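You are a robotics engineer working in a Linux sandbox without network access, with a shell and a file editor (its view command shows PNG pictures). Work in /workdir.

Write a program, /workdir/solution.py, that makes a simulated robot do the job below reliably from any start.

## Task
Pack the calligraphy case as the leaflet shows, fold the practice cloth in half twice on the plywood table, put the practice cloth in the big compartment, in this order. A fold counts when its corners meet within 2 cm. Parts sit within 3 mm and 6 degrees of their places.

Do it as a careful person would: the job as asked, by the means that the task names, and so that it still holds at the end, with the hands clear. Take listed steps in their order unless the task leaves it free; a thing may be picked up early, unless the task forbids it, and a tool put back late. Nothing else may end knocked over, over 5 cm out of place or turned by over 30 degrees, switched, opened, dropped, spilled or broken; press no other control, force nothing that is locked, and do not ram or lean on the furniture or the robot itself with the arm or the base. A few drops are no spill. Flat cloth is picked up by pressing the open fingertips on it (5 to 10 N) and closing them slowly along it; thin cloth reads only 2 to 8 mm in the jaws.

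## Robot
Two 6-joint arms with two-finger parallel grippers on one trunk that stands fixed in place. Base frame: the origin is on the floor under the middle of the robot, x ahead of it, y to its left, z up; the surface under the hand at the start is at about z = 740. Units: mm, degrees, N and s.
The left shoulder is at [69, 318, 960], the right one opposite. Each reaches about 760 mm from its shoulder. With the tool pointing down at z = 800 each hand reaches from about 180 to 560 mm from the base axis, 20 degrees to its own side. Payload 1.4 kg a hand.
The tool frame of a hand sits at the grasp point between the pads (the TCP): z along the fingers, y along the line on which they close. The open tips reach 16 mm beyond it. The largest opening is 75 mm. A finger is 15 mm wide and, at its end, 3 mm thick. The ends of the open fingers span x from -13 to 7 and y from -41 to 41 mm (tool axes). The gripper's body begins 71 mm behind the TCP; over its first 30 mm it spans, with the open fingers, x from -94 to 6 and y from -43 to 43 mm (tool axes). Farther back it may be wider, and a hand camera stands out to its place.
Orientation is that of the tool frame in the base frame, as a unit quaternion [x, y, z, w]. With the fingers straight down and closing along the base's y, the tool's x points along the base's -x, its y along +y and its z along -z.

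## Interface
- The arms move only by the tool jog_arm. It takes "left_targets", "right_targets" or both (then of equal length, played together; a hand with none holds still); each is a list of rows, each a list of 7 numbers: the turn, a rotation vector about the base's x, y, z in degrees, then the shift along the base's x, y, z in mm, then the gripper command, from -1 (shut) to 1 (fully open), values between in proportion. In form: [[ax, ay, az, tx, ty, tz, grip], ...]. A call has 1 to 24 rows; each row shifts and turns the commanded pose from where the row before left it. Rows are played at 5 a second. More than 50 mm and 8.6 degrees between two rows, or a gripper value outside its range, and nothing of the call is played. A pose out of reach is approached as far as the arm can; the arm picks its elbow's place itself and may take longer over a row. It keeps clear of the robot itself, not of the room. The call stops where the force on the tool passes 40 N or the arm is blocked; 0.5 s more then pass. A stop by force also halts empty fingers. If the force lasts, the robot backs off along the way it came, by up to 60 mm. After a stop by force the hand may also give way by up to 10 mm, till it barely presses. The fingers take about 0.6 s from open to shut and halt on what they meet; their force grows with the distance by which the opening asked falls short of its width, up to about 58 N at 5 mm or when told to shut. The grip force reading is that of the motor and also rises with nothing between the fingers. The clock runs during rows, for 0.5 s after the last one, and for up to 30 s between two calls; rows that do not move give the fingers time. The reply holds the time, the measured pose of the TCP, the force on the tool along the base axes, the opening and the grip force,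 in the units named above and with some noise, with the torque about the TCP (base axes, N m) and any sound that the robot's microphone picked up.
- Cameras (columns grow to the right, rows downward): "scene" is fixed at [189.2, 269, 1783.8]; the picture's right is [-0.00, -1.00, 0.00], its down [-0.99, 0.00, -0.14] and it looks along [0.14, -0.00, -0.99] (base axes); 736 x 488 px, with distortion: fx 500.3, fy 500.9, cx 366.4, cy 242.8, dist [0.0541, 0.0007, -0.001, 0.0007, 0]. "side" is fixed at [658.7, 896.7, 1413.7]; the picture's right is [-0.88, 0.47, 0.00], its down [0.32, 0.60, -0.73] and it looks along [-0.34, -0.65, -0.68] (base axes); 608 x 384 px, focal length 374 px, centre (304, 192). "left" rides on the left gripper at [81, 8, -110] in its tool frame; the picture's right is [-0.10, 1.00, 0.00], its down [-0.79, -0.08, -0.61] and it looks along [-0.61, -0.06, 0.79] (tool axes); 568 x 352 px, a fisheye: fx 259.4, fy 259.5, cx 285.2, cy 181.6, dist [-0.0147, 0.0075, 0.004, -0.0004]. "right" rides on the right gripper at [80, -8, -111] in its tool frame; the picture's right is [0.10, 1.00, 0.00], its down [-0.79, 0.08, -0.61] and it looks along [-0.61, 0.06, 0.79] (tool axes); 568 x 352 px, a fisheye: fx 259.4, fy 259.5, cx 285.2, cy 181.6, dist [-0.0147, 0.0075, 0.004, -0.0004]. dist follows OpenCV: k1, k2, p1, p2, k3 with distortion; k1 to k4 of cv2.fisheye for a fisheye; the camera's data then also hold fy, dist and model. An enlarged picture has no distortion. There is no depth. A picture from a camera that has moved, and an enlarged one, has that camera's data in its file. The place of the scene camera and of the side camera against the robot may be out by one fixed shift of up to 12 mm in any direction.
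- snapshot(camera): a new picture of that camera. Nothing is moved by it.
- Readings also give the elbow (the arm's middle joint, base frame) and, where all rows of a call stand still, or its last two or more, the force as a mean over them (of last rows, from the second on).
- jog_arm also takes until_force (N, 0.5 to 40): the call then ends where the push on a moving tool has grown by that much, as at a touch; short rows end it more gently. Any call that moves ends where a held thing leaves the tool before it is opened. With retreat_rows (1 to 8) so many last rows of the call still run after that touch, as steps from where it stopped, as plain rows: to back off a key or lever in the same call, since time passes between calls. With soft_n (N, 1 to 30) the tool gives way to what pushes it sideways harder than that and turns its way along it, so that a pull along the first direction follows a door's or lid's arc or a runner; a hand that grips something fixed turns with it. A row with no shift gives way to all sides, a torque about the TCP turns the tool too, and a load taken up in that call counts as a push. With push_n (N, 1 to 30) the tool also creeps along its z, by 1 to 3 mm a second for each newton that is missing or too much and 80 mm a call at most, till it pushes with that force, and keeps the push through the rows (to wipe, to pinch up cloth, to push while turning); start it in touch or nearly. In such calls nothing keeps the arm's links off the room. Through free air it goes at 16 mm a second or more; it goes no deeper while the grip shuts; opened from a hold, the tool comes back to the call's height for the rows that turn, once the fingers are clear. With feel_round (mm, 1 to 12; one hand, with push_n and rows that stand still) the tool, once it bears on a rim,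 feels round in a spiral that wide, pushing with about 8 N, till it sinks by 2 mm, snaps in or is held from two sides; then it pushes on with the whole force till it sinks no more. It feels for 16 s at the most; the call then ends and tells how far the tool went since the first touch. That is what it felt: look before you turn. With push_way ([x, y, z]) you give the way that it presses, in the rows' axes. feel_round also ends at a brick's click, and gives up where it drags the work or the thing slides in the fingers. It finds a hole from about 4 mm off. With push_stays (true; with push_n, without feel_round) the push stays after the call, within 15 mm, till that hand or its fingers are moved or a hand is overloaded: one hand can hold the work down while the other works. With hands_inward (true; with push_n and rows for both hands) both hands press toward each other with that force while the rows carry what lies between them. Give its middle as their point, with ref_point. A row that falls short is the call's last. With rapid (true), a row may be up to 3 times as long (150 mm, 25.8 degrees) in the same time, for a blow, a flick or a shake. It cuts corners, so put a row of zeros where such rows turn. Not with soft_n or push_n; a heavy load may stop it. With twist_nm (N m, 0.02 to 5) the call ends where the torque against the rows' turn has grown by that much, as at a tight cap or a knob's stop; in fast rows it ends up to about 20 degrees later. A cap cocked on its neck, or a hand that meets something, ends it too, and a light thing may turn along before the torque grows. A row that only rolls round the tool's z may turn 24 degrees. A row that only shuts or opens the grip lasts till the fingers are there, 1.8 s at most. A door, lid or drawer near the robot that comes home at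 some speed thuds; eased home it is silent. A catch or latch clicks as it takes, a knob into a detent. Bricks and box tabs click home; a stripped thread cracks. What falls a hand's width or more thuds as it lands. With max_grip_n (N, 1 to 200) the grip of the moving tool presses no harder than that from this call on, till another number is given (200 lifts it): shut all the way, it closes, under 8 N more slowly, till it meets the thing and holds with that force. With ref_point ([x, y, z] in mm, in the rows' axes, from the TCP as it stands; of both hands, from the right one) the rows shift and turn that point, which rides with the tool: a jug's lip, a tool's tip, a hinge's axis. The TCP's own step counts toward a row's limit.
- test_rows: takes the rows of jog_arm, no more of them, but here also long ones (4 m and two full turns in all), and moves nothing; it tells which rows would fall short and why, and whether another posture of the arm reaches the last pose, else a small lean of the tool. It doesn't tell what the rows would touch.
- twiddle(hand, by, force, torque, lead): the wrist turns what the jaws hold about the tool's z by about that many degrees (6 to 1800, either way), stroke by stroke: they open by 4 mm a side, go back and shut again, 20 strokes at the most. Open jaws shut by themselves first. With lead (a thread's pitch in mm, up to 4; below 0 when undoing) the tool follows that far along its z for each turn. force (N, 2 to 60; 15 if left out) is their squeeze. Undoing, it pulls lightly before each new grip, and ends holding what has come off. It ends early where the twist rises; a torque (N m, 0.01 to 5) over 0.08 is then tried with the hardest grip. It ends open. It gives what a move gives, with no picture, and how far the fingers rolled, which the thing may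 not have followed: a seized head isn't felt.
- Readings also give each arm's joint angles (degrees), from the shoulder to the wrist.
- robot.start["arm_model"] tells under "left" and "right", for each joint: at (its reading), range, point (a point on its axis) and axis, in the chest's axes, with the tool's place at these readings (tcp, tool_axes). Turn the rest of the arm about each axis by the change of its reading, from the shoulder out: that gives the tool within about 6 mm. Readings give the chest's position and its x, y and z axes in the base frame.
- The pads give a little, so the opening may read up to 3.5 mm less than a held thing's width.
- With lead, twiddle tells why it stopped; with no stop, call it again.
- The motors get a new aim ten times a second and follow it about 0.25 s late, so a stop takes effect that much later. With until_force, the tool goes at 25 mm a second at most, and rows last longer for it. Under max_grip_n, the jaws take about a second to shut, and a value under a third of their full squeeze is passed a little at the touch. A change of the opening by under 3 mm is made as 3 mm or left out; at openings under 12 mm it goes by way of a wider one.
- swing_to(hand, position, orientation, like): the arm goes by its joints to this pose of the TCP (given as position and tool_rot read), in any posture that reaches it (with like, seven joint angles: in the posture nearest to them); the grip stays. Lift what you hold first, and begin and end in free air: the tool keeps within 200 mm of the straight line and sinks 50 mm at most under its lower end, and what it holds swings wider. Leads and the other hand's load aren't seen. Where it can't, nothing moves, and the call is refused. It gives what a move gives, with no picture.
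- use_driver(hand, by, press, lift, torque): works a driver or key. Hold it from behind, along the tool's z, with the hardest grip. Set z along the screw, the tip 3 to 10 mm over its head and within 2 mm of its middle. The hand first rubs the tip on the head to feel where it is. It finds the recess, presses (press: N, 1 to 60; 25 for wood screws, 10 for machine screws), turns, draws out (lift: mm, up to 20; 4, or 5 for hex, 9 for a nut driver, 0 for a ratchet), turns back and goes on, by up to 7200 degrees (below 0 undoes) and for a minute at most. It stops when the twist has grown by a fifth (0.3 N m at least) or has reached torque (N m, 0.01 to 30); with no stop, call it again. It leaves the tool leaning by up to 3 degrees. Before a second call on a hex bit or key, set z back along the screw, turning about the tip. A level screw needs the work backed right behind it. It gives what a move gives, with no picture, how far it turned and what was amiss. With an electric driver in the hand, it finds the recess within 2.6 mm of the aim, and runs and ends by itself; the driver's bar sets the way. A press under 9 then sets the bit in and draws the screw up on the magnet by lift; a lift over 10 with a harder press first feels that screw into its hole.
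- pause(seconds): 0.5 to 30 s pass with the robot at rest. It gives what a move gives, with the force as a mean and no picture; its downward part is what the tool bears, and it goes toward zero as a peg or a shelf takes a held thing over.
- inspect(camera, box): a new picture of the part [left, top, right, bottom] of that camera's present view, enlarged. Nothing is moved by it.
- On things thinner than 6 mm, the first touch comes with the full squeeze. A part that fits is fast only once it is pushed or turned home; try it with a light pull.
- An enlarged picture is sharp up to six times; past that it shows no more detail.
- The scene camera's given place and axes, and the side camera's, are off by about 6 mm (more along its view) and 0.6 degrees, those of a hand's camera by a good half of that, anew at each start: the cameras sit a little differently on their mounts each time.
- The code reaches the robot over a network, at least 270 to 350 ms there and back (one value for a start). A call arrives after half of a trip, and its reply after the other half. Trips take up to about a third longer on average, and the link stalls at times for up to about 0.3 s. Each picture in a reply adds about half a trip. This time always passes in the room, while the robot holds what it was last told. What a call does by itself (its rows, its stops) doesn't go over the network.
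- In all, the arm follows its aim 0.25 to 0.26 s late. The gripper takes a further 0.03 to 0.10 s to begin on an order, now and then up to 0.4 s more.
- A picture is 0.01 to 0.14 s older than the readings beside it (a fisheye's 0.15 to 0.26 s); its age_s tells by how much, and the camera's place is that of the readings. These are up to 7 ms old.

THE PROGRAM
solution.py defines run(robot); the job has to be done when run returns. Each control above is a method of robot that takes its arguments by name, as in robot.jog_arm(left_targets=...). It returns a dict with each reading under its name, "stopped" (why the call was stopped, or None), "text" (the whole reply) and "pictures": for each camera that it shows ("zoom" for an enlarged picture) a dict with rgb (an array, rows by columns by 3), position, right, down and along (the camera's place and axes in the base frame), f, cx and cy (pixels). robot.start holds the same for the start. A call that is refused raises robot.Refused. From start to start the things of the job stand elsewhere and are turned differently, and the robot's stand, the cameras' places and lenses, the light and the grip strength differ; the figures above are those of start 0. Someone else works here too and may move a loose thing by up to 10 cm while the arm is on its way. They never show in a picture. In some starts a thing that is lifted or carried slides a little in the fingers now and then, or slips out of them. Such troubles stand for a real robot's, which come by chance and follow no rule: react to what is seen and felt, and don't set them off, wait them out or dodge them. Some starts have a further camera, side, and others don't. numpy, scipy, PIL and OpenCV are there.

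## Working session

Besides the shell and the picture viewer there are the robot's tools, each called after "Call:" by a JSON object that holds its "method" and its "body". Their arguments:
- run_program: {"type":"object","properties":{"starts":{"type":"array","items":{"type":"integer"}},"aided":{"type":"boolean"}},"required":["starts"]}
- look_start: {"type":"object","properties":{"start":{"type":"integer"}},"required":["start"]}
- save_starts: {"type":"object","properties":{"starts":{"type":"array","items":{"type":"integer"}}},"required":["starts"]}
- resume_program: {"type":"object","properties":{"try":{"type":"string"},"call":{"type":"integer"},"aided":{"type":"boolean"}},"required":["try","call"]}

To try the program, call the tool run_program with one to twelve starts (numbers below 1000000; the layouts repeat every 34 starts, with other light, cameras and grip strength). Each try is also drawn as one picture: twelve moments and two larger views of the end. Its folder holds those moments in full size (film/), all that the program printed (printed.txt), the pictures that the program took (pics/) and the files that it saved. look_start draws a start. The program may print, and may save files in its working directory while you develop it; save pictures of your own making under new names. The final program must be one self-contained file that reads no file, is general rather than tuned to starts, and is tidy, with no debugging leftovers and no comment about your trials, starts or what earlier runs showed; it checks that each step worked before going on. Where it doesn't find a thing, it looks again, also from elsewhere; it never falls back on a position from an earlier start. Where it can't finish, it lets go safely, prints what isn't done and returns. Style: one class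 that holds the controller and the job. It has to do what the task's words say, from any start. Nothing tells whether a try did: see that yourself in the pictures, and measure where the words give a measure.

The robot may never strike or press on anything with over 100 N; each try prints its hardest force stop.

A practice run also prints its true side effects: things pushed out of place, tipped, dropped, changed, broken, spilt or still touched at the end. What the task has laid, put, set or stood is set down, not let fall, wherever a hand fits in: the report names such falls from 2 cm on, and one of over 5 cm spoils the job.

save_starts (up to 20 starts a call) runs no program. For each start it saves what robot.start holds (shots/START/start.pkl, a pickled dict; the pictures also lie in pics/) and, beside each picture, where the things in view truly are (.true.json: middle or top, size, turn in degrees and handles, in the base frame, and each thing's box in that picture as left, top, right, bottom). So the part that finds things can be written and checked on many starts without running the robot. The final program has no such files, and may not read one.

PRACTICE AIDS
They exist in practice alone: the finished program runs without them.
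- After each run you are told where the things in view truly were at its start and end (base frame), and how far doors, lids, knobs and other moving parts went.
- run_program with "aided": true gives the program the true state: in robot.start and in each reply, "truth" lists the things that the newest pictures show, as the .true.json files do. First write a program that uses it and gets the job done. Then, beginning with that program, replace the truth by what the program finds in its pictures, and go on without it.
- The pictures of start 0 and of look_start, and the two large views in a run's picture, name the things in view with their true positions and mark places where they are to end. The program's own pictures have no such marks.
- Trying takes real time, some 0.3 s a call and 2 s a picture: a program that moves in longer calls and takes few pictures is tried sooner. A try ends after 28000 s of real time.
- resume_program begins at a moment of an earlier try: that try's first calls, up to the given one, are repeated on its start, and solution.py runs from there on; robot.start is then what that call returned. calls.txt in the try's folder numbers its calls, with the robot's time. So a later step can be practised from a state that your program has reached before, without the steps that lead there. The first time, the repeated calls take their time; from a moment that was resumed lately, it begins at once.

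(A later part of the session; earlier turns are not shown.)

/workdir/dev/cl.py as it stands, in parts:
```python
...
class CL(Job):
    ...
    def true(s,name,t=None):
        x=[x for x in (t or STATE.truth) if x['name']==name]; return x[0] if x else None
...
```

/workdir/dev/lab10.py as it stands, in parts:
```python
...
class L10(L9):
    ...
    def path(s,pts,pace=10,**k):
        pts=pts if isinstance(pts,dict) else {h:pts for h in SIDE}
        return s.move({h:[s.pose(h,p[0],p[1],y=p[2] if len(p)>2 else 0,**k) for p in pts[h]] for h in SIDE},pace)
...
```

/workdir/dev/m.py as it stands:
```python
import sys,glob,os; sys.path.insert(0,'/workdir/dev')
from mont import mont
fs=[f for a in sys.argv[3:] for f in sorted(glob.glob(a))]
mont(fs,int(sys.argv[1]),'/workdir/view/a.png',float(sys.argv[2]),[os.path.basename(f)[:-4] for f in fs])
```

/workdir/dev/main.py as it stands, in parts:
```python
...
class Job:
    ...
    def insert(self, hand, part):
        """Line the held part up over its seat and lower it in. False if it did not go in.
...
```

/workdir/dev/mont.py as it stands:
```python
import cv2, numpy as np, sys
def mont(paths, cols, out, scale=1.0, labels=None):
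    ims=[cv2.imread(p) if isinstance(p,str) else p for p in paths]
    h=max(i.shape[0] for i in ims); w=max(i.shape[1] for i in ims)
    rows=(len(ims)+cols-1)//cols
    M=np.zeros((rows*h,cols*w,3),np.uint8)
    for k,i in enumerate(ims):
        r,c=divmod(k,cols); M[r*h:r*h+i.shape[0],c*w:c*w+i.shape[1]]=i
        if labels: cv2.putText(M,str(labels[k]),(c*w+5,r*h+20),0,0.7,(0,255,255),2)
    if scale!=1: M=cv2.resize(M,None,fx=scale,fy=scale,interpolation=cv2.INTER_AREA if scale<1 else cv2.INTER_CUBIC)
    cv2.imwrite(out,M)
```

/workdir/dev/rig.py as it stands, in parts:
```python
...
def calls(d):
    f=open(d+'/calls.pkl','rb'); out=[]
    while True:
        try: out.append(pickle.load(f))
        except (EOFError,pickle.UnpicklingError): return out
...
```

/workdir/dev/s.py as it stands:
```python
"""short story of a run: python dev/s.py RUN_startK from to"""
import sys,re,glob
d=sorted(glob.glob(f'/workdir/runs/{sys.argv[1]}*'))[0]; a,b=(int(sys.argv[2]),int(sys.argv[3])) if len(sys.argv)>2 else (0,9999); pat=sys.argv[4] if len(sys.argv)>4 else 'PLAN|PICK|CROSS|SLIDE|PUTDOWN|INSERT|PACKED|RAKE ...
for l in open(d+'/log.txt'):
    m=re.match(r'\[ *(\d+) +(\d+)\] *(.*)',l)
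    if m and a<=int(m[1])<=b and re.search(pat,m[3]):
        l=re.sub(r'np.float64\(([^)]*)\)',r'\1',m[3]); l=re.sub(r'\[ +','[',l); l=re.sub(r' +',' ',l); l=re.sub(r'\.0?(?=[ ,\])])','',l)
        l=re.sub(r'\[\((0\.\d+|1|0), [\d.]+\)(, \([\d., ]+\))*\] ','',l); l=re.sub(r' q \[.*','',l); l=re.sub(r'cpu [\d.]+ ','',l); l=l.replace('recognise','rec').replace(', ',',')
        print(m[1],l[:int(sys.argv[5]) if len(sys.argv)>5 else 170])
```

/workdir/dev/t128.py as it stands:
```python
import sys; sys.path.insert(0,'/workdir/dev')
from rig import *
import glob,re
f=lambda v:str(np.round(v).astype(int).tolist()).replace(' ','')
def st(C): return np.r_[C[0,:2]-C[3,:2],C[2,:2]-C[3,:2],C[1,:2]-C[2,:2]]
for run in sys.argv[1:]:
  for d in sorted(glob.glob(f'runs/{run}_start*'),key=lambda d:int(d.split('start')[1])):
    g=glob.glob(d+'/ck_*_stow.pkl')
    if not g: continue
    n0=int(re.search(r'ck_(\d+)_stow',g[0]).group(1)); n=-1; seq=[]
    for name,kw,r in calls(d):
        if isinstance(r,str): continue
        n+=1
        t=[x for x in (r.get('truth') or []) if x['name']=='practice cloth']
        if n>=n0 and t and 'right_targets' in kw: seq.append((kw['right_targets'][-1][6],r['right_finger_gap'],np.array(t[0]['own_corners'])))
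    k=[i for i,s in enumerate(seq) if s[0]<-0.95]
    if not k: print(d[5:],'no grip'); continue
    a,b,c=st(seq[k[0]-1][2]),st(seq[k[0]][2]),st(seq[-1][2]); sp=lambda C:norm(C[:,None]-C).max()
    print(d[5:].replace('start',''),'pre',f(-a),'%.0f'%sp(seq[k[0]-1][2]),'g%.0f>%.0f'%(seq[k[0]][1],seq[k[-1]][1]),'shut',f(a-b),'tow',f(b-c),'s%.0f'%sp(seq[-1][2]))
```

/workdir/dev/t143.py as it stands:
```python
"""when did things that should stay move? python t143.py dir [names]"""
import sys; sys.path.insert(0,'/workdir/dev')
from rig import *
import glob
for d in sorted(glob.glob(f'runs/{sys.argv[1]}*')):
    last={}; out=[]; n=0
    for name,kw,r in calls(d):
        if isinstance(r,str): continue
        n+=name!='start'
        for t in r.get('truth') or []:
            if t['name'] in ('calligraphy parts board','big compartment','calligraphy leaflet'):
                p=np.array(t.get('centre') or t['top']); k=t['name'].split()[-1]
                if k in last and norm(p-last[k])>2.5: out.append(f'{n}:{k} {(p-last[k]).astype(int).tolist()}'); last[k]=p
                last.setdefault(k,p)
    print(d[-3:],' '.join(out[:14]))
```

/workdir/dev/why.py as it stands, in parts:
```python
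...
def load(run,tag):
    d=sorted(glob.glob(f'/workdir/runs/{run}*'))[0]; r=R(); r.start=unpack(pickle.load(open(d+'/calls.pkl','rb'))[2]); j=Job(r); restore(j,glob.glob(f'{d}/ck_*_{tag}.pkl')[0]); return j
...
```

View /workdir/view/a.png

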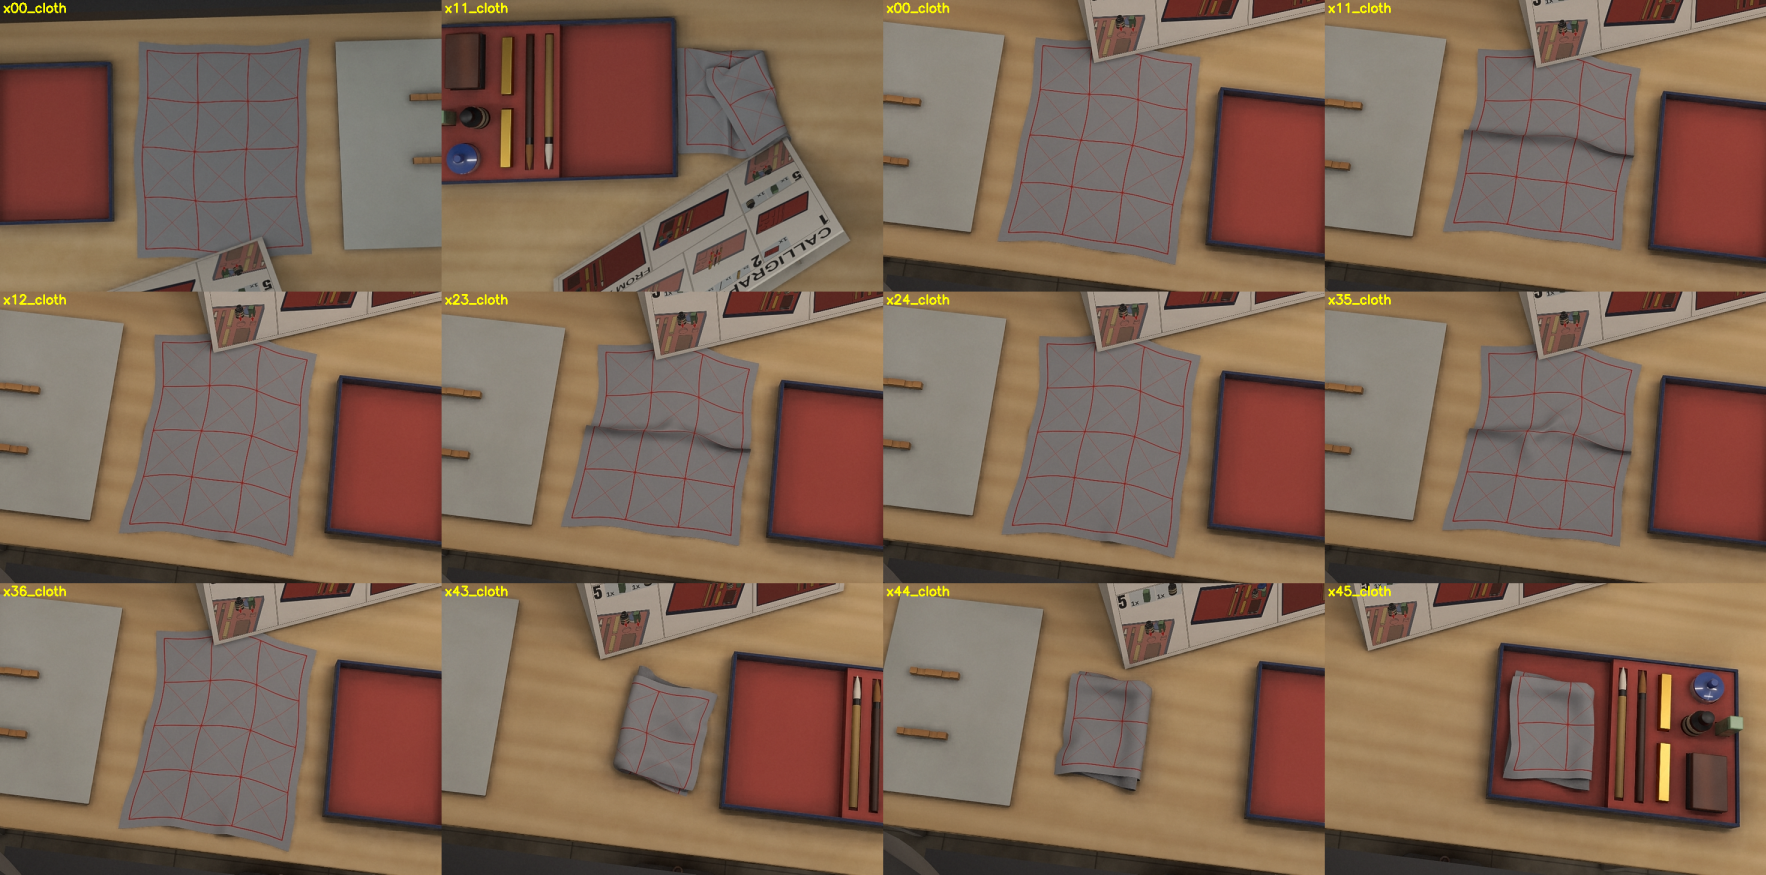

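```bash
cd /workdir; python dev/m.py 3 0.55 'runs/060_start358/x0[3-9]_row.png' 'runs/060_start358/x10_row.png'; python dev/t143.py 060 2>/dev/null | grep -E '358|373' | cut -c1-900; cat dev/lab31.py; cat dev/cl.py | head -80
```

```text
358 837:leaflet [-4, -1, 0] 845:leaflet [23, 3, 9] 847:leaflet [-2, 5, -9] 848:leaflet [-44, 1, 0] 855:leaflet [-4, -4, 0] 856:leaflet [-20, -19, 0] 857:leaflet [-5, -6, 0] 868:leaflet [-58, -294, 28]
373 713:leaflet [-4, 0, 0] 773:leaflet [-5, 0, 0] 820:leaflet [-5, 0, 0] 827:leaflet [-91, 31, 10] 828:leaflet [100, -20, -3] 830:leaflet [-2, 3, -7] 831:leaflet [-7, -2, 0] 832:leaflet [-34, 3, 0]
from cl import *
after(M,'edge_distance',lambda r,*a:STATE.meas.append(f'e{r}'))
_st=M.still_there
def st(view,cloth):
    r=_st(view,cloth); o=''.join('.' if _st(view,Record(frame=shift(d)@cloth.frame,points=cloth.points+d)) else 'M' for d in np.array([(35,0,0),(-35,0,0),(0,35,0),(0,-35,0)]))
    log('S' if r else '## MOVED',o); return r
M.still_there=st
class Cloth:
    """mixin: traces the cloth work"""
    def truec(s):
        t=[x for x in (STATE.truth or []) if x['name']=='practice cloth']; return np.array(t[0]['own_corners']) if t else None
    def d(s,sign=1):
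        C=s.truec(); return '' if C is None else c_(sign*(C[[0,2,1]]-C[3])[:,:2])+f's{norm(C[:,None]-C).max():.0f}'
    def keep(s,tag,view=None): cv2.imwrite(f'x{s.shots:02d}_{tag}.png',(view or STATE.scene).picture['rgb'][:,:,::-1]); s.shots+=1
    def scene_view(s,*a):
        v=super().scene_view(*a); STATE.scene=v; return v
    def pinch(s,*a):
        ok=super().pinch(*a); m=[x.split('(')[0] for x in said().split()]
        log('## P',len(m)//4-1,*m[-4::2],ok); return ok
    def smooth(s): super().smooth(); log('## smooth')
    def find_cloth(s,*a,**k):
        super().find_cloth(*a,**k); s.keep('cloth'); log('## C',c_(s.cloth.size),c_(origin(s.cloth.frame)[:2]),'%.0f'%skew(s.cloth),s.d(-1 if getattr(s,'turned',0) else 1) if s.cloth.size.max()<230 else '')
    def turn_round(s,*a): r=super().turn_round(*a); s.turned=1; return r
    def scoop(s,plan): r=super().scoop(plan); log('## sc',r,s.arms['right'].gap,s.d(-1)); return r
    def let_go(s,hand):
        super().let_go(hand); C=s.truec()
        if hand=='right' and not getattr(s,'turned',0) and C is not None: log('## f1',c_(C[0,:2]-C[3,:2]),c_(C[1,:2]-C[2,:2]))
class L31(Cloth,CL):
    def move(s,paths,pace=30.0,grips=None,**k):
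        shut=grips and np.size(grips.get('right',0))==10
        if shut: s.shot('open',cam='right'); log('## o',s.d(-1))
        r=super().move(paths,pace,grips,**k)
        if shut: s.shot('shut',cam='right')
        return r
def work(j): j.setup(); j.fold(); checkpoint(j,'stow'); j.stow()
def run(robot): guard(robot,work,L31)
"""cloth lab harness"""
from trace_ import *
import re
def start_number(): return int(re.search(r'start(\d+)',os.getcwd()).group(1))
def c_(a): return str(np.round(a).astype(int).tolist()).replace(' ','')
def angles(plan,k):
    out=[]
    for h in SIDE:
        G=plan.frames[k]@plan.grips[h][k]; R=turn(Z,-heading(plan.frames[k][:3,0]))@G; z=R[:3,2]
        out+=[np.degrees(np.arcsin(-z[1]*SIDE[h])),np.degrees(np.arctan2(z[0],-z[2]))]
    return c_(out)
def about(plan): E=plan.frames[-1]; return f'c{plan.cost:.0f} end{c_(origin(E)[:2])}/{heading(E[:3,0]):.0f} sp{c_([-np.sign(plan.grips[h][0][1,0]) for h in SIDE])} {angles(plan,0)}{angles(plan,-5)}{angles(plan,-1)}'
class CL(Job):
    shots=0; tag='f1'; E=np.eye(4)
    def setup(s):
        for hand in SIDE: s.swing(hand, forward(hand, PARKED * [SIDE[hand], 1, 1, 1, 1, 1]))
        s.find_furniture(); T=s.robot.start['truth']; c=s.true('calligraphy case',T)
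        s.tw=s.case.pose@inverse(shift([*c['centre'][:2],740])) if c else s.case.pose@inverse(shift([*(np.array(s.true('big compartment')['top'][:2])-(0,95)),740]))
        for h in ('right','left'): s.calibrate(h); s.park(h,20)
        from world import world
        for p,q in zip(s.parts,world(T,s.tw).parts): p.pose=q.pose
    def true(s,name,t=None):
        x=[x for x in (t or STATE.truth) if x['name']==name]; return x[0] if x else None
    def corners(s):
        s.robot.snapshot(camera='scene'); return apply(s.tw,s.true('practice cloth')['own_corners'])
    def diff(s,C=None):
        C=s.corners() if C is None else C
        Q=apply(inverse(shift(origin(s.E))@turn(Z,heading(s.E[:3,0]))),C)[:,:2]
        return c_([Q[0]-Q[3],Q[1]-Q[2]]) if s.tag=='f1' else c_(Q[[0,2,1]]-Q[3])+f' spread {norm(C[:,None]-C).max():.0f}'
    def shot(s,tag,centre=None,width=480,cam='scene'):
        p=s.scene_view(centre,width).picture if cam=='scene' else s.robot.snapshot(camera=cam)['pictures'][cam]
        cv2.imwrite(f'x{s.shots:02d}_{tag}.png',p['rgb'][:,:,::-1]); s.shots+=1
    def shots2(s,tag):
        for h in SIDE: s.shot(s.tag+tag+'_'+h,cam=h)
    def hand_view(s,hand):
        v=Job.hand_view(s,hand); STATE.view=v; return v
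    def gaps(s): return [s.arms[h].gap for h in SIDE]
def keepview(tag):
    j=STATE.job; cv2.imwrite(f'x{j.shots:02d}_{j.tag}{tag}.png',STATE.view.picture['rgb'][:,:,::-1]); j.shots+=1
def po(r,view,frame,lines,*a): STATE.meas.append(f'x{r.offset:.1f}'+(f'g{r.gather:.0f}' if a else '')+f'({r.score:.2f})'); keepview('row' if a else 'aim')
after(M,'print_offset',po); STATE.meas=[]

def said():
    m=' '.join(STATE.meas); STATE.meas=[]; return m
def guard(robot,work,cls=CL):
    j=cls(Recorder(robot)); STATE.job=j
    try: work(j)
    except Exception as e: log(traceback.format_exc()); print('FAILED',repr(e)[:100])
```

View /workdir/view/a.png

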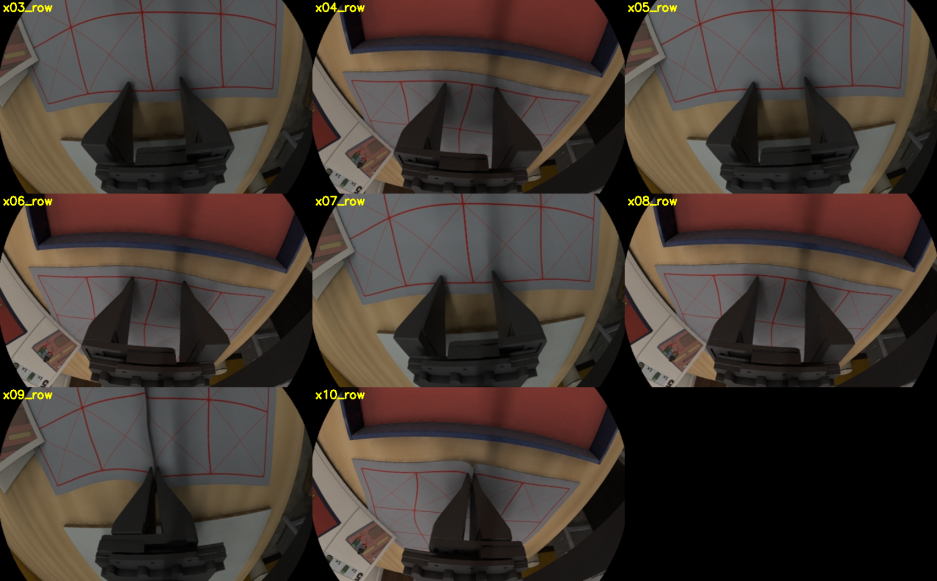

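```bash
cd /workdir; python dev/m.py 5 0.5 'runs/060_start362/x*_cloth.png'; cp view/a.png view/b.png; python dev/s.py 060_start362 700 2000 '##' 200 | tail -40; ls shots/18 shots/26 shots/33 shots/18/pics; python - <<'E'
import json,glob
for k in (18,26,33,22):
    f=glob.glob(f'shots/{k}/**/*scene*.true.json',recursive=True)[0]
    t=json.load(open(f)); t=t if isinstance(t,list) else t.get('things',t)
    for x in t:
        if x['name'] in('practice cloth',) or 'leaflet' in x['name'] or 'case' in x['name']: print(k,{a:b for a,b in x.items() if a!='box'})
E
```

```text
702 ## smooth
706 ## C [371,476] [334,219] -88 
709 ## MOVED MMMM
740 ## P 3 x0.5g21 x-2.0g27 False
745 ## C [355,483] [326,222] -88 
748 ## MOVED MMMM
786 ## P 4 x-15.5g36 x-17.5g42 False
790 ## C [354,483] [325,222] -88 
793 ## MOVED MMMM
831 ## P 4 x9.0g21 x-13.5g37 False
836 ## C [294,271] [334,204] -14 
845 ## smooth
849 ## C [409,445] [354,205] -88 
852 ## MOVED MMMM
890 ## P 4 x18.5g43 x1.5g20 False
892 ## end cpu 169.755273991
shots/18:
pics
start.pkl

shots/18/pics:
000_left.json
000_left.png
000_left.true.json
000_right.json
000_right.png
000_right.true.json
000_scene.json
000_scene.png
000_scene.true.json
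000_side.json
000_side.png
000_side.true.json

shots/26:
pics
start.pkl

shots/33:
pics
start.pkl
18 {'name': 'practice cloth', 'centre': [365.0, 70.0, 741.0], 'corners': [[190.0, 214.0, 741.0], [188.0, -60.0, 741.0], [531.0, -67.0, 741.0], [533.0, 205.0, 741.0]], 'top_z': 745.0, 'own_corners': [[190.0, 214.0, 741.0], [188.0, -60.0, 741.0], [531.0, -67.0, 741.0], [533.0, 205.0, 741.0]], 'lies_open': 1.0}
18 {'name': 'calligraphy case', 'centre': [348.0, -290.0, 753.0], 'size': [376.0, 250.0, 26.0], 'yaw': -90.0, 'tilt': 0, 'foot_top_z': [740.0, 766.0]}
18 {'name': 'calligraphy leaflet', 'centre': [658.0, -44.0, 873.0], 'size': [420.0, 193.0, 265.0], 'yaw': -73.0, 'tilt': 0, 'foot_top_z': [740.0, 1005.0]}
26 {'name': 'practice cloth', 'centre': [415.0, 169.0, 741.0], 'corners': [[240.0, 314.0, 741.0], [238.0, 40.0, 741.0], [581.0, 32.0, 741.0], [583.0, 305.0, 741.0]], 'top_z': 746.0, 'own_corners': [[240.0, 314.0, 741.0], [238.0, 40.0, 741.0], [581.0, 32.0, 741.0], [583.0, 305.0, 741.0]], 'lies_open': 1.0}
26 {'name': 'calligraphy case', 'centre': [398.0, -190.0, 753.0], 'size': [376.0, 250.0, 26.0], 'yaw': -90.0, 'tilt': 0, 'foot_top_z': [740.0, 766.0]}
33 {'name': 'practice cloth', 'centre': [414.0, 169.0, 741.0], 'corners': [[240.0, 314.0, 741.0], [237.0, 40.0, 741.0], [581.0, 32.0, 741.0], [583.0, 305.0, 741.0]], 'top_z': 745.0, 'own_corners': [[240.0, 314.0, 741.0], [237.0, 40.0, 741.0], [581.0, 32.0, 741.0], [583.0, 305.0, 741.0]], 'lies_open': 1.0}
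33 {'name': 'calligraphy case', 'centre': [398.0, -190.0, 753.0], 'size': [376.0, 250.0, 26.0], 'yaw': -90.0, 'tilt': 0, 'foot_top_z': [740.0, 766.0]}
22 {'name': 'practice cloth', 'centre': [364.0, 219.0, 741.0], 'corners': [[190.0, 363.0, 741.0], [187.0, 90.0, 741.0], [530.0, 82.0, 741.0], [533.0, 355.0, 741.0]], 'top_z': 743.0, 'own_corners': [[190.0, 363.0, 741.0], [187.0, 90.0, 741.0], [530.0, 82.0, 741.0], [533.0, 355.0, 741.0]], 'lies_open': 1.0}
22 {'name': 'calligraphy case', 'centre': [348.0, -140.0, 753.0], 'size': [376.0, 250.0, 26.0], 'yaw': -90.0, 'tilt': 0, 'foot_top_z': [740.0, 766.0]}
22 {'name': 'calligraphy leaflet', 'centre': [671.0, 77.0, 873.0], 'size': [420.0, 193.0, 265.0], 'yaw': -98.0, 'tilt': 0, 'foot_top_z': [740.0, 1005.0]}
```

View /workdir/view/b.png

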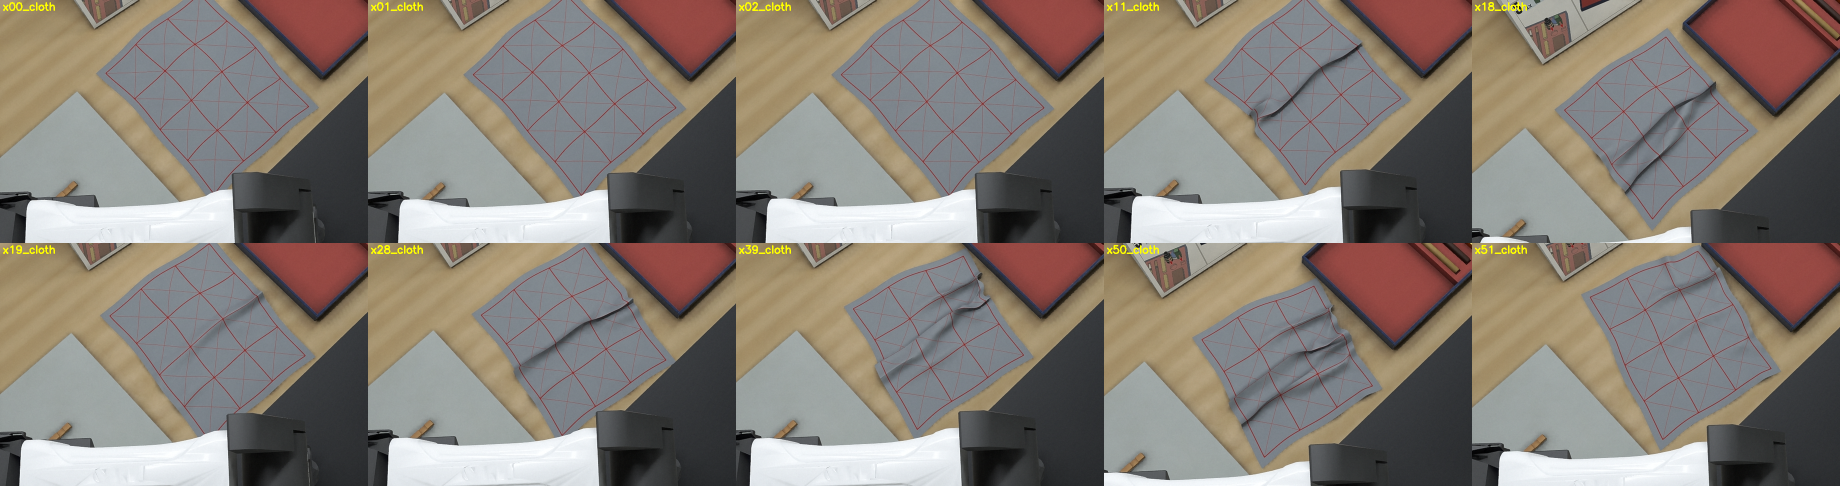

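View /workdir/start0/pics/000_side.png

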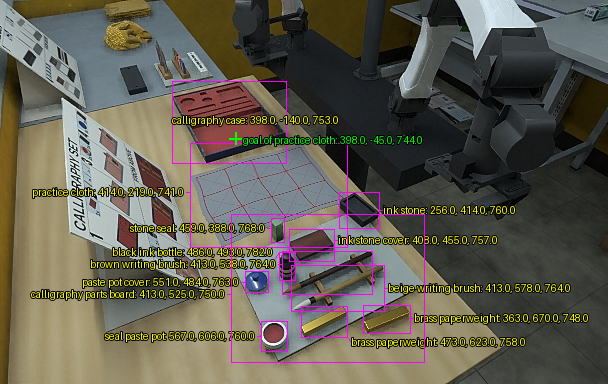

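```bash
cd /workdir; cat dev/rig.py | head -70; cat dev/t142.py; cat > dev/t150.py <<'E'
import sys; sys.path.insert(0,'/workdir/dev')
from rig import *
import glob,re
for d in sorted(glob.glob('runs/060_start*')):
    C=calls(d); p=C[0][2]['pictures']['scene'] if 'pictures' in C[0][2] else None
    print(d, C[0][0], np.round(p['position']),np.round(p['along'],2),np.round(p['right'],2),round(p['f']),p['rgb'].shape)
E
python dev/t150.py; ls runs/060_start362/pics | tail -30 | head -12
```

```text
"""dev only: recording proxy, replay, tracing, drawing"""
import os
os.environ['OMP_NUM_THREADS']=os.environ['OPENBLAS_NUM_THREADS']='1'
import sys,pickle,time,copy,functools,traceback,numpy as np,cv2
sys.path.insert(0,'/workdir/dev')
import main as M
from main import *
np.set_printoptions(precision=2,suppress=True,linewidth=220)
def pack(r):
    r=dict(r); r['pictures']={k:{**p,'rgb':cv2.imencode('.png',p['rgb'],[cv2.IMWRITE_PNG_COMPRESSION,1])[1]} for k,p in (r.get('pictures') or {}).items()}; return r
def unpack(r):
    r=dict(r); r['pictures']={k:{**p,'rgb':cv2.imdecode(p['rgb'],1)} for k,p in (r.get('pictures') or {}).items()}; return r
STATE=Record(f=None,n=0,t=0,truth={},depth=0,job=None)
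def log(*a):
    print(f'[{STATE.n:3d} {STATE.t:5.0f}]'+' '*STATE.depth,*a,file=STATE.f or sys.stdout,flush=True)
def seen(r):
    STATE.t=r.get('time_s',STATE.t)
    if r.get('truth'): STATE.truth=r['truth']
class Recorder:
    def __init__(s,robot):
        s.robot=robot; s.start=robot.start; s.Refused=robot.Refused; s.f=open('calls.pkl','wb'); pickle.dump(('start',{},pack(s.start)),s.f); STATE.f=open('log.txt','w'); seen(s.start)
    def __getattr__(s,name):
        def call(**kw):
            try: r=getattr(s.robot,name)(**kw)
            except s.Refused as e:
                log('REFUSED',name,e); pickle.dump((name,kw,str(e)),s.f); s.f.flush(); raise
            STATE.n+=1; seen(r); pickle.dump((name,kw,pack(r)),s.f); s.f.flush()
            if r.get('stopped') or 'out of reach' in r.get('text',''): log('STOP',name,r['text'][:300].replace('\n',' | '))
            return r
        return call
def calls(d):
    f=open(d+'/calls.pkl','rb'); out=[]
    while True:
        try: out.append(pickle.load(f))
        except (EOFError,pickle.UnpicklingError): return out
class Done(BaseException): pass
class Replay:
    class Refused(Exception): pass
    def __init__(s,d,until=None): s.c=calls(d); s.start=unpack(s.c[0][2]); s.k=0; s.until=until; STATE.n=0; seen(s.start)
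    def __getattr__(s,name):
        def call(**kw):
            s.k+=1
            if s.k>=len(s.c) or s.c[s.k][0]!=name or (s.until and STATE.n>=s.until): raise Done(s.k,name)
            r=s.c[s.k][2]
            if isinstance(r,str): raise s.Refused(r)
            STATE.n+=1; seen(r); return unpack(r)
        return call
def after(owner,name,fn,before=None):
    old=getattr(owner,name); static=isinstance(getattr(owner,'__dict__',{}).get(name),staticmethod)
    @functools.wraps(old)
    def new(*a,**k):
        pre=before(*a,**k) if before else None
        r=old(*a,**k)
        try: fn(r,*a,**k) if not before else fn(r,pre,*a,**k)
        except Exception: log('trace error',traceback.format_exc())
        return r
    setattr(owner,name,staticmethod(new) if static else new)
def draw(view,bodies,scale=1,others=(),colour=(0,255,0)):
    im=cv2.resize(view.picture['rgb'][:,:,::-1],None,fx=scale,fy=scale,interpolation=cv2.INTER_CUBIC)
    for b in bodies:
        for u in outline(view,b,3/scale,[*bodies,*others]).uv: cv2.circle(im,tuple(int(round(x*16)) for x in (u+.5)*scale-.5),8,colour,-1,cv2.LINE_AA,4)
    return im
LAST=Record(fit=None,n=0)
def keep(r,*a,**k): LAST.fit=r; LAST.n+=1
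after(M,'align',keep)
def pre(s,hand,view,*a,**k): LAST.n=0; return view.carrier.pose,time.process_time(),np.sqrt(np.diag(s.tool_doubt(hand)[1]))
after(Job,'localise',lambda r,p,s,hand,view,*a,**k:log('localise',hand,r,'tries',LAST.n,LAST.fit.count,LAST.fit.share,'corr',untwist(inverse(p[0])@view.carrier.pose),'sd',p[2],'cpu',round(time.process_time()-p[1],2)),pre)
after(Job,'find_mount',lambda r,s,hand,*a:log('mount',hand,r,origin(s.arms[hand].mount),untwist(inverse(s.arms[hand].given_mount)@s.arms[hand].mount)))
after(Job,'find_furniture',lambda r,s:log('case',untwist(s.case.pose),'board',untwist(s.board.pose),LAST.fit.share,'cam',untwist(inverse(camera_pose(s.robot.start['pictures']['scene']))@s.overhead.pose)))
def moved(r,s,paths,*a,**k):
"""refit recorded holds with the present code: python t142.py dir ckfile last"""
import sys; sys.path.insert(0,'/workdir/dev')
from trace_ import *
import trace_,glob
trace_.save=lambda *a,**k:None
d='/workdir/runs/'+sys.argv[1]; f=glob.glob(d+f'/ck_*_p{sys.argv[2]}.pkl')[0]; n=int(f.split('ck_')[1].split('_')[0])
r=Replay(d); j=Job(r); restore(j,f); STATE.n=n; k=0; c=0
while c<n: k+=1; c+=not isinstance(r.c[k][2],str)
r.k=k; STATE.f=open(f'/workdir/view/rep{sys.argv[1][-3:]}.txt','w')
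try: j.pack(j.parts[int(sys.argv[2])])
except Done as e: print('done',e,STATE.n)
runs/060_start340 start [ 205.  111. 1776.] [ 0.11  0.16 -0.98] [ 0.82 -0.58  0.  ] 454 (545815,)
runs/060_start345 start [  77. -120. 2073.] [ 0.27  0.25 -0.93] [ 0.67 -0.74  0.  ] 650 (528930,)
runs/060_start349 start [ 133. -184. 1760.] [ 0.15  0.3  -0.94] [ 0.89 -0.45  0.  ] 463 (490983,)
runs/060_start353 start [ 387.  388. 1826.] [-0.01 -0.1  -0.99] [-1.    0.08  0.  ] 408 (573186,)
runs/060_start355 start [  98.   53. 1758.] [ 0.26  0.19 -0.95] [ 0.58 -0.81  0.  ] 550 (552072,)
runs/060_start356 start [ 277.  379. 1772.] [ 0.21 -0.12 -0.97] [-0.51 -0.86  0.  ] 435 (591345,)
runs/060_start358 start [ 458.   96. 2155.] [-0.13  0.   -0.99] [0.02 1.   0.  ] 650 (466038,)
runs/060_start362 start [ 135.  391. 1747.] [ 0.16 -0.15 -0.98] [-0.68 -0.73  0.  ] 399 (497784,)
runs/060_start366 start [ 182.  -26. 1773.] [ 0.3   0.24 -0.92] [ 0.62 -0.79  0.  ] 517 (492248,)
runs/060_start371 start [ -18.   19. 2110.] [ 0.32  0.18 -0.93] [ 0.49 -0.87  0.  ] 650 (539836,)
runs/060_start372 start [ 607. -109. 1729.] [-0.21  0.21 -0.96] [0.71 0.71 0.  ] 510 (532546,)
runs/060_start373 start [ 110.  138. 1776.] [ 0.25  0.03 -0.97] [ 0.12 -0.99  0.  ] 578 (496089,)
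919_left.json
919_left.png
920_left.json
920_left.png
921_right.json
921_right.png
926_left.json
926_left.png
927_left.json
927_left.png
928_right.json
928_right.png
```

```bash
cd /workdir; grep -n 'PARKED =' src/*; for k in 340 345 349 353 355 356 372 373; do echo $k $(grep -E '## (C|f1|sc|P|smooth)' runs/060_start$k/log.txt | sed -E 's/.*## //' | tr '\n' '|'); done; python dev/t128.py 060; tail -30 dev/rig.py; cat dev/full_.py | head -60
```

```text
src/10_geometry.py:108:PARKED = np.array([75.0, 10, 0, -12, 0, 0])
340 C [353,280] [407,218] -2 |P 3 x-1.5g22 x2.0g26 False|C [316,277] [410,218] -1 |smooth|C [351,278] [385,217] -1 |P 2 x-1.0g22 x1.0g21 True|f1 [7,3] [-2,3]|C [175,142] [415,165] -5 [[6,-4],[9,15],[7,18]]s22|C [174,138] [414,271] -1 [[7,-2],[9,15],[7,17]]s19|sc True 3.4 [[11,4],[8,14],[6,17]]s18|C [174,142] [391,-45] -2 [[14,5],[8,11],[6,13]]s15|
345 C [347,280] [466,226] -1 |P 2 x-1.5g22 x0.5g22 True|f1 [0,3] [2,4]|C [175,140] [431,170] -8 [[4,-2],[6,11],[7,15]]s18|C [174,135] [432,280] 0 [[5,0],[4,12],[5,15]]s16|sc True 3.5 [[9,6],[3,11],[5,14]]s15|C [172,139] [455,-36] 0 [[13,9],[3,9],[4,11]]s16|
349 C [351,279] [359,84] -1 |P 2 x0.5g25 x2.5g21 False|C [315,279] [362,85] -2 |smooth|C [355,277] [337,84] -3 |P 3 x-1.5g22 x1.5g20 True|f1 [3,6] [2,6]|C [183,140] [373,10] -6 [[6,-6],[-7,3],[-3,9]]s18|C [183,139] [378,143] -4 [[10,1],[-8,4],[-4,9]]s18|sc True 5.4 [[13,4],[-7,3],[-4,8]]s20|C [183,140] [337,-185] 4 [[14,9],[-7,1],[-5,6]]s23|
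353 C [352,279] [415,222] -1 |P 1 x-2.0g22 x1.0g22 True|f1 [8,0] [-2,0]|C [183,135] [388,150] -5 [[4,-5],[-3,0],[-5,0]]s11|C [180,136] [386,270] -3 [[5,-4],[-3,0],[-5,0]]s12|sc True 3.0 [[9,0],[-2,0],[-5,0]]s15|C [179,138] [399,-46] 0 [[10,2],[-3,1],[-5,2]]s16|
355 C [352,279] [413,223] -2 |P 4 x-2.0g23 x2.0g26 False|C [314,278] [416,226] -1 |smooth|C [350,278] [389,225] -1 |P 4 x-1.5g22 x1.5g21 True|f1 [7,5] [-1,4]|C [182,138] [414,161] -4 [[8,-4],[6,2],[6,6]]s11|C [177,135] [412,278] -2 [[8,-2],[7,3],[6,6]]s10|sc True 3.2 [[11,1],[6,3],[5,7]]s11|C [173,139] [393,-37] -2 [[12,2],[5,3],[4,6]]s12|
356 C [351,280] [510,171] -2 |P 2 x-1.5g22 x2.0g22 True|f1 [7,2] [1,3]|C [181,136] [448,119] -7 [[5,-5],[1,6],[3,9]]s15|C [174,138] [449,222] -3 [[6,-2],[1,7],[2,9]]s12|sc True 4.0 [[11,4],[1,7],[2,9]]s12|C [176,142] [490,-98] 0 [[13,8],[-1,5],[0,7]]s15|
372 C [351,287] [464,115] -1 |P 2 x-1.5g22 x1.5g20 True|f1 [8,3] [-1,2]|C [175,141] [430,68] -6 [[6,-3],[3,10],[2,13]]s17|C [182,136] [429,193] -2 [[5,-2],[1,11],[0,13]]s16|sc True 2.9 [[10,2],[1,9],[0,11]]s14|C [180,138] [434,-125] 2 [[13,7],[-1,6],[-2,8]]s16|
373 C [347,279] [417,174] -2 |P 4 x-2.0g23 x5.0g24 False|C [316,274] [423,174] -2 |smooth|C [343,269] [410,175] -2 |P 4 x-1.0g24 x0.5g28 False|C [319,275] [417,176] -1 |smooth|C [349,266] [402,173] -2 |P 4 x-1.5g22 x0.5g28 False|C [335,271] [409,173] -2 |smooth|C [359,264] [399,171] -2 |P 2 x-1.0g21 x2.0g22 True|f1 [7,16] [2,6]|C [188,137] [393,99] -8 [[3,-50],[0,-38],[3,-32]]s50|C [180,135] [395,233] -1 [[9,-42],[2,-34],[4,-29]]s43|sc True 4.0 [[10,-39],[3,-34],[4,-29]]s40|C [179,136] [399,-90] -0 [[12,-31],[2,-31],[3,-27]]s33|
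060_340 pre [7,-2,9,15,-2,2] 19 g3>3 shut [1,1,0,0,-1,0] tow [6,6,-1,-4,1,0] s15
060_345 pre [5,0,4,12,1,3] 16 g4>3 shut [1,0,0,0,0,0] tow [7,9,-1,-3,0,-1] s16
060_349 pre [10,1,-8,4,4,5] 18 g5>5 shut [1,0,1,0,-1,0] tow [3,8,0,-3,-1,0] s23
060_353 pre [5,-4,-3,0,-2,0] 12 g3>3 shut [1,1,0,0,0,0] tow [4,5,0,1,0,1] s16
060_355 pre [8,-2,7,3,-1,3] 10 g3>3 shut [1,-1,-1,-1,1,1] tow [3,5,-1,1,-1,-1] s12
060_356 pre [6,-2,1,7,1,2] 12 g4>4 shut [0,0,0,0,-1,0] tow [7,10,-2,-2,1,0] s15
060_start358 no grip
060_372 pre [5,-2,1,11,-1,2] 16 g3>3 shut [2,1,0,-1,0,0] tow [6,8,-2,-4,0,0] s16
060_373 pre [9,-42,2,-34,2,5] 43 g4>4 shut [1,0,2,1,-1,0] tow [2,11,-2,2,0,-1] s33
    @functools.wraps(old)
    def new(*a,**k):
        pre=before(*a,**k) if before else None
        r=old(*a,**k)
        try: fn(r,*a,**k) if not before else fn(r,pre,*a,**k)
        except Exception: log('trace error',traceback.format_exc())
        return r
    setattr(owner,name,staticmethod(new) if static else new)
def draw(view,bodies,scale=1,others=(),colour=(0,255,0)):
    im=cv2.resize(view.picture['rgb'][:,:,::-1],None,fx=scale,fy=scale,interpolation=cv2.INTER_CUBIC)
    for b in bodies:
        for u in outline(view,b,3/scale,[*bodies,*others]).uv: cv2.circle(im,tuple(int(round(x*16)) for x in (u+.5)*scale-.5),8,colour,-1,cv2.LINE_AA,4)
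    return im
LAST=Record(fit=None,n=0)
def keep(r,*a,**k): LAST.fit=r; LAST.n+=1
after(M,'align',keep)
def pre(s,hand,view,*a,**k): LAST.n=0; return view.carrier.pose,time.process_time(),np.sqrt(np.diag(s.tool_doubt(hand)[1]))
after(Job,'localise',lambda r,p,s,hand,view,*a,**k:log('localise',hand,r,'tries',LAST.n,LAST.fit.count,LAST.fit.share,'corr',untwist(inverse(p[0])@view.carrier.pose),'sd',p[2],'cpu',round(time.process_time()-p[1],2)),pre)
after(Job,'find_mount',lambda r,s,hand,*a:log('mount',hand,r,origin(s.arms[hand].mount),untwist(inverse(s.arms[hand].given_mount)@s.arms[hand].mount)))
after(Job,'find_furniture',lambda r,s:log('case',untwist(s.case.pose),'board',untwist(s.board.pose),LAST.fit.share,'cam',untwist(inverse(camera_pose(s.robot.start['pictures']['scene']))@s.overhead.pose)))
def moved(r,s,paths,*a,**k):
    for h,p in paths.items():
        T=np.reshape(p,(-1,4,4))[-1]; N=s.tool(h); arm=s.arms[h]
        log('move',h,'' if r else 'STOPPED','to',origin(T).round(1),'err',(origin(N)-origin(T)).round(1),untwist(N@inverse(T))[:3].round(1),'lead',(backward(h,arm.command)-arm.q).round(1),'gap',arm.gap)
after(Job,'move',moved)
class Hybrid:
    """replays a recorded try up to a call, then goes on live"""
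    def __init__(s,robot,d,until):
        s.live=Recorder(robot); s.old=Replay(d); s.start=s.old.start; s.until=until; s.Refused=(robot.Refused,Replay.Refused)
    def __getattr__(s,name): return getattr(s.old if STATE.n<s.until else s.live,name)
"""dev only: the whole job, traced; works aided or not"""
from lab31 import *
import rig
BUDGET=1150
_get=Recorder.__getattr__
def limited(s,name):
    if STATE.n>BUDGET: raise KeyboardInterrupt('budget')
    return _get(s,name)
Recorder.__getattr__=limited
class Base(Job):
    shots=0; tag=''
    def hand_view(s,hand):
        v=Job.hand_view(s,hand); STATE.view=v; return v
    def pack(s,part):
        checkpoint(s,'p%d'%[p is part for p in s.parts].index(True)); Job.pack(s,part)
        if part is s.parts[-1]: checkpoint(s,'packed'); log('## packed')
    def stow(s): checkpoint(s,'stow'); Job.stow(s)
class Traced(Cloth,Base): pass
def run(robot):
    j=STATE.job=Traced(Recorder(robot))
    try: j.do()
    except BaseException as e: log(traceback.format_exc()); print('CRASH',repr(e)[:200],'at call',STATE.n)
    log('## end cpu',time.process_time())
```

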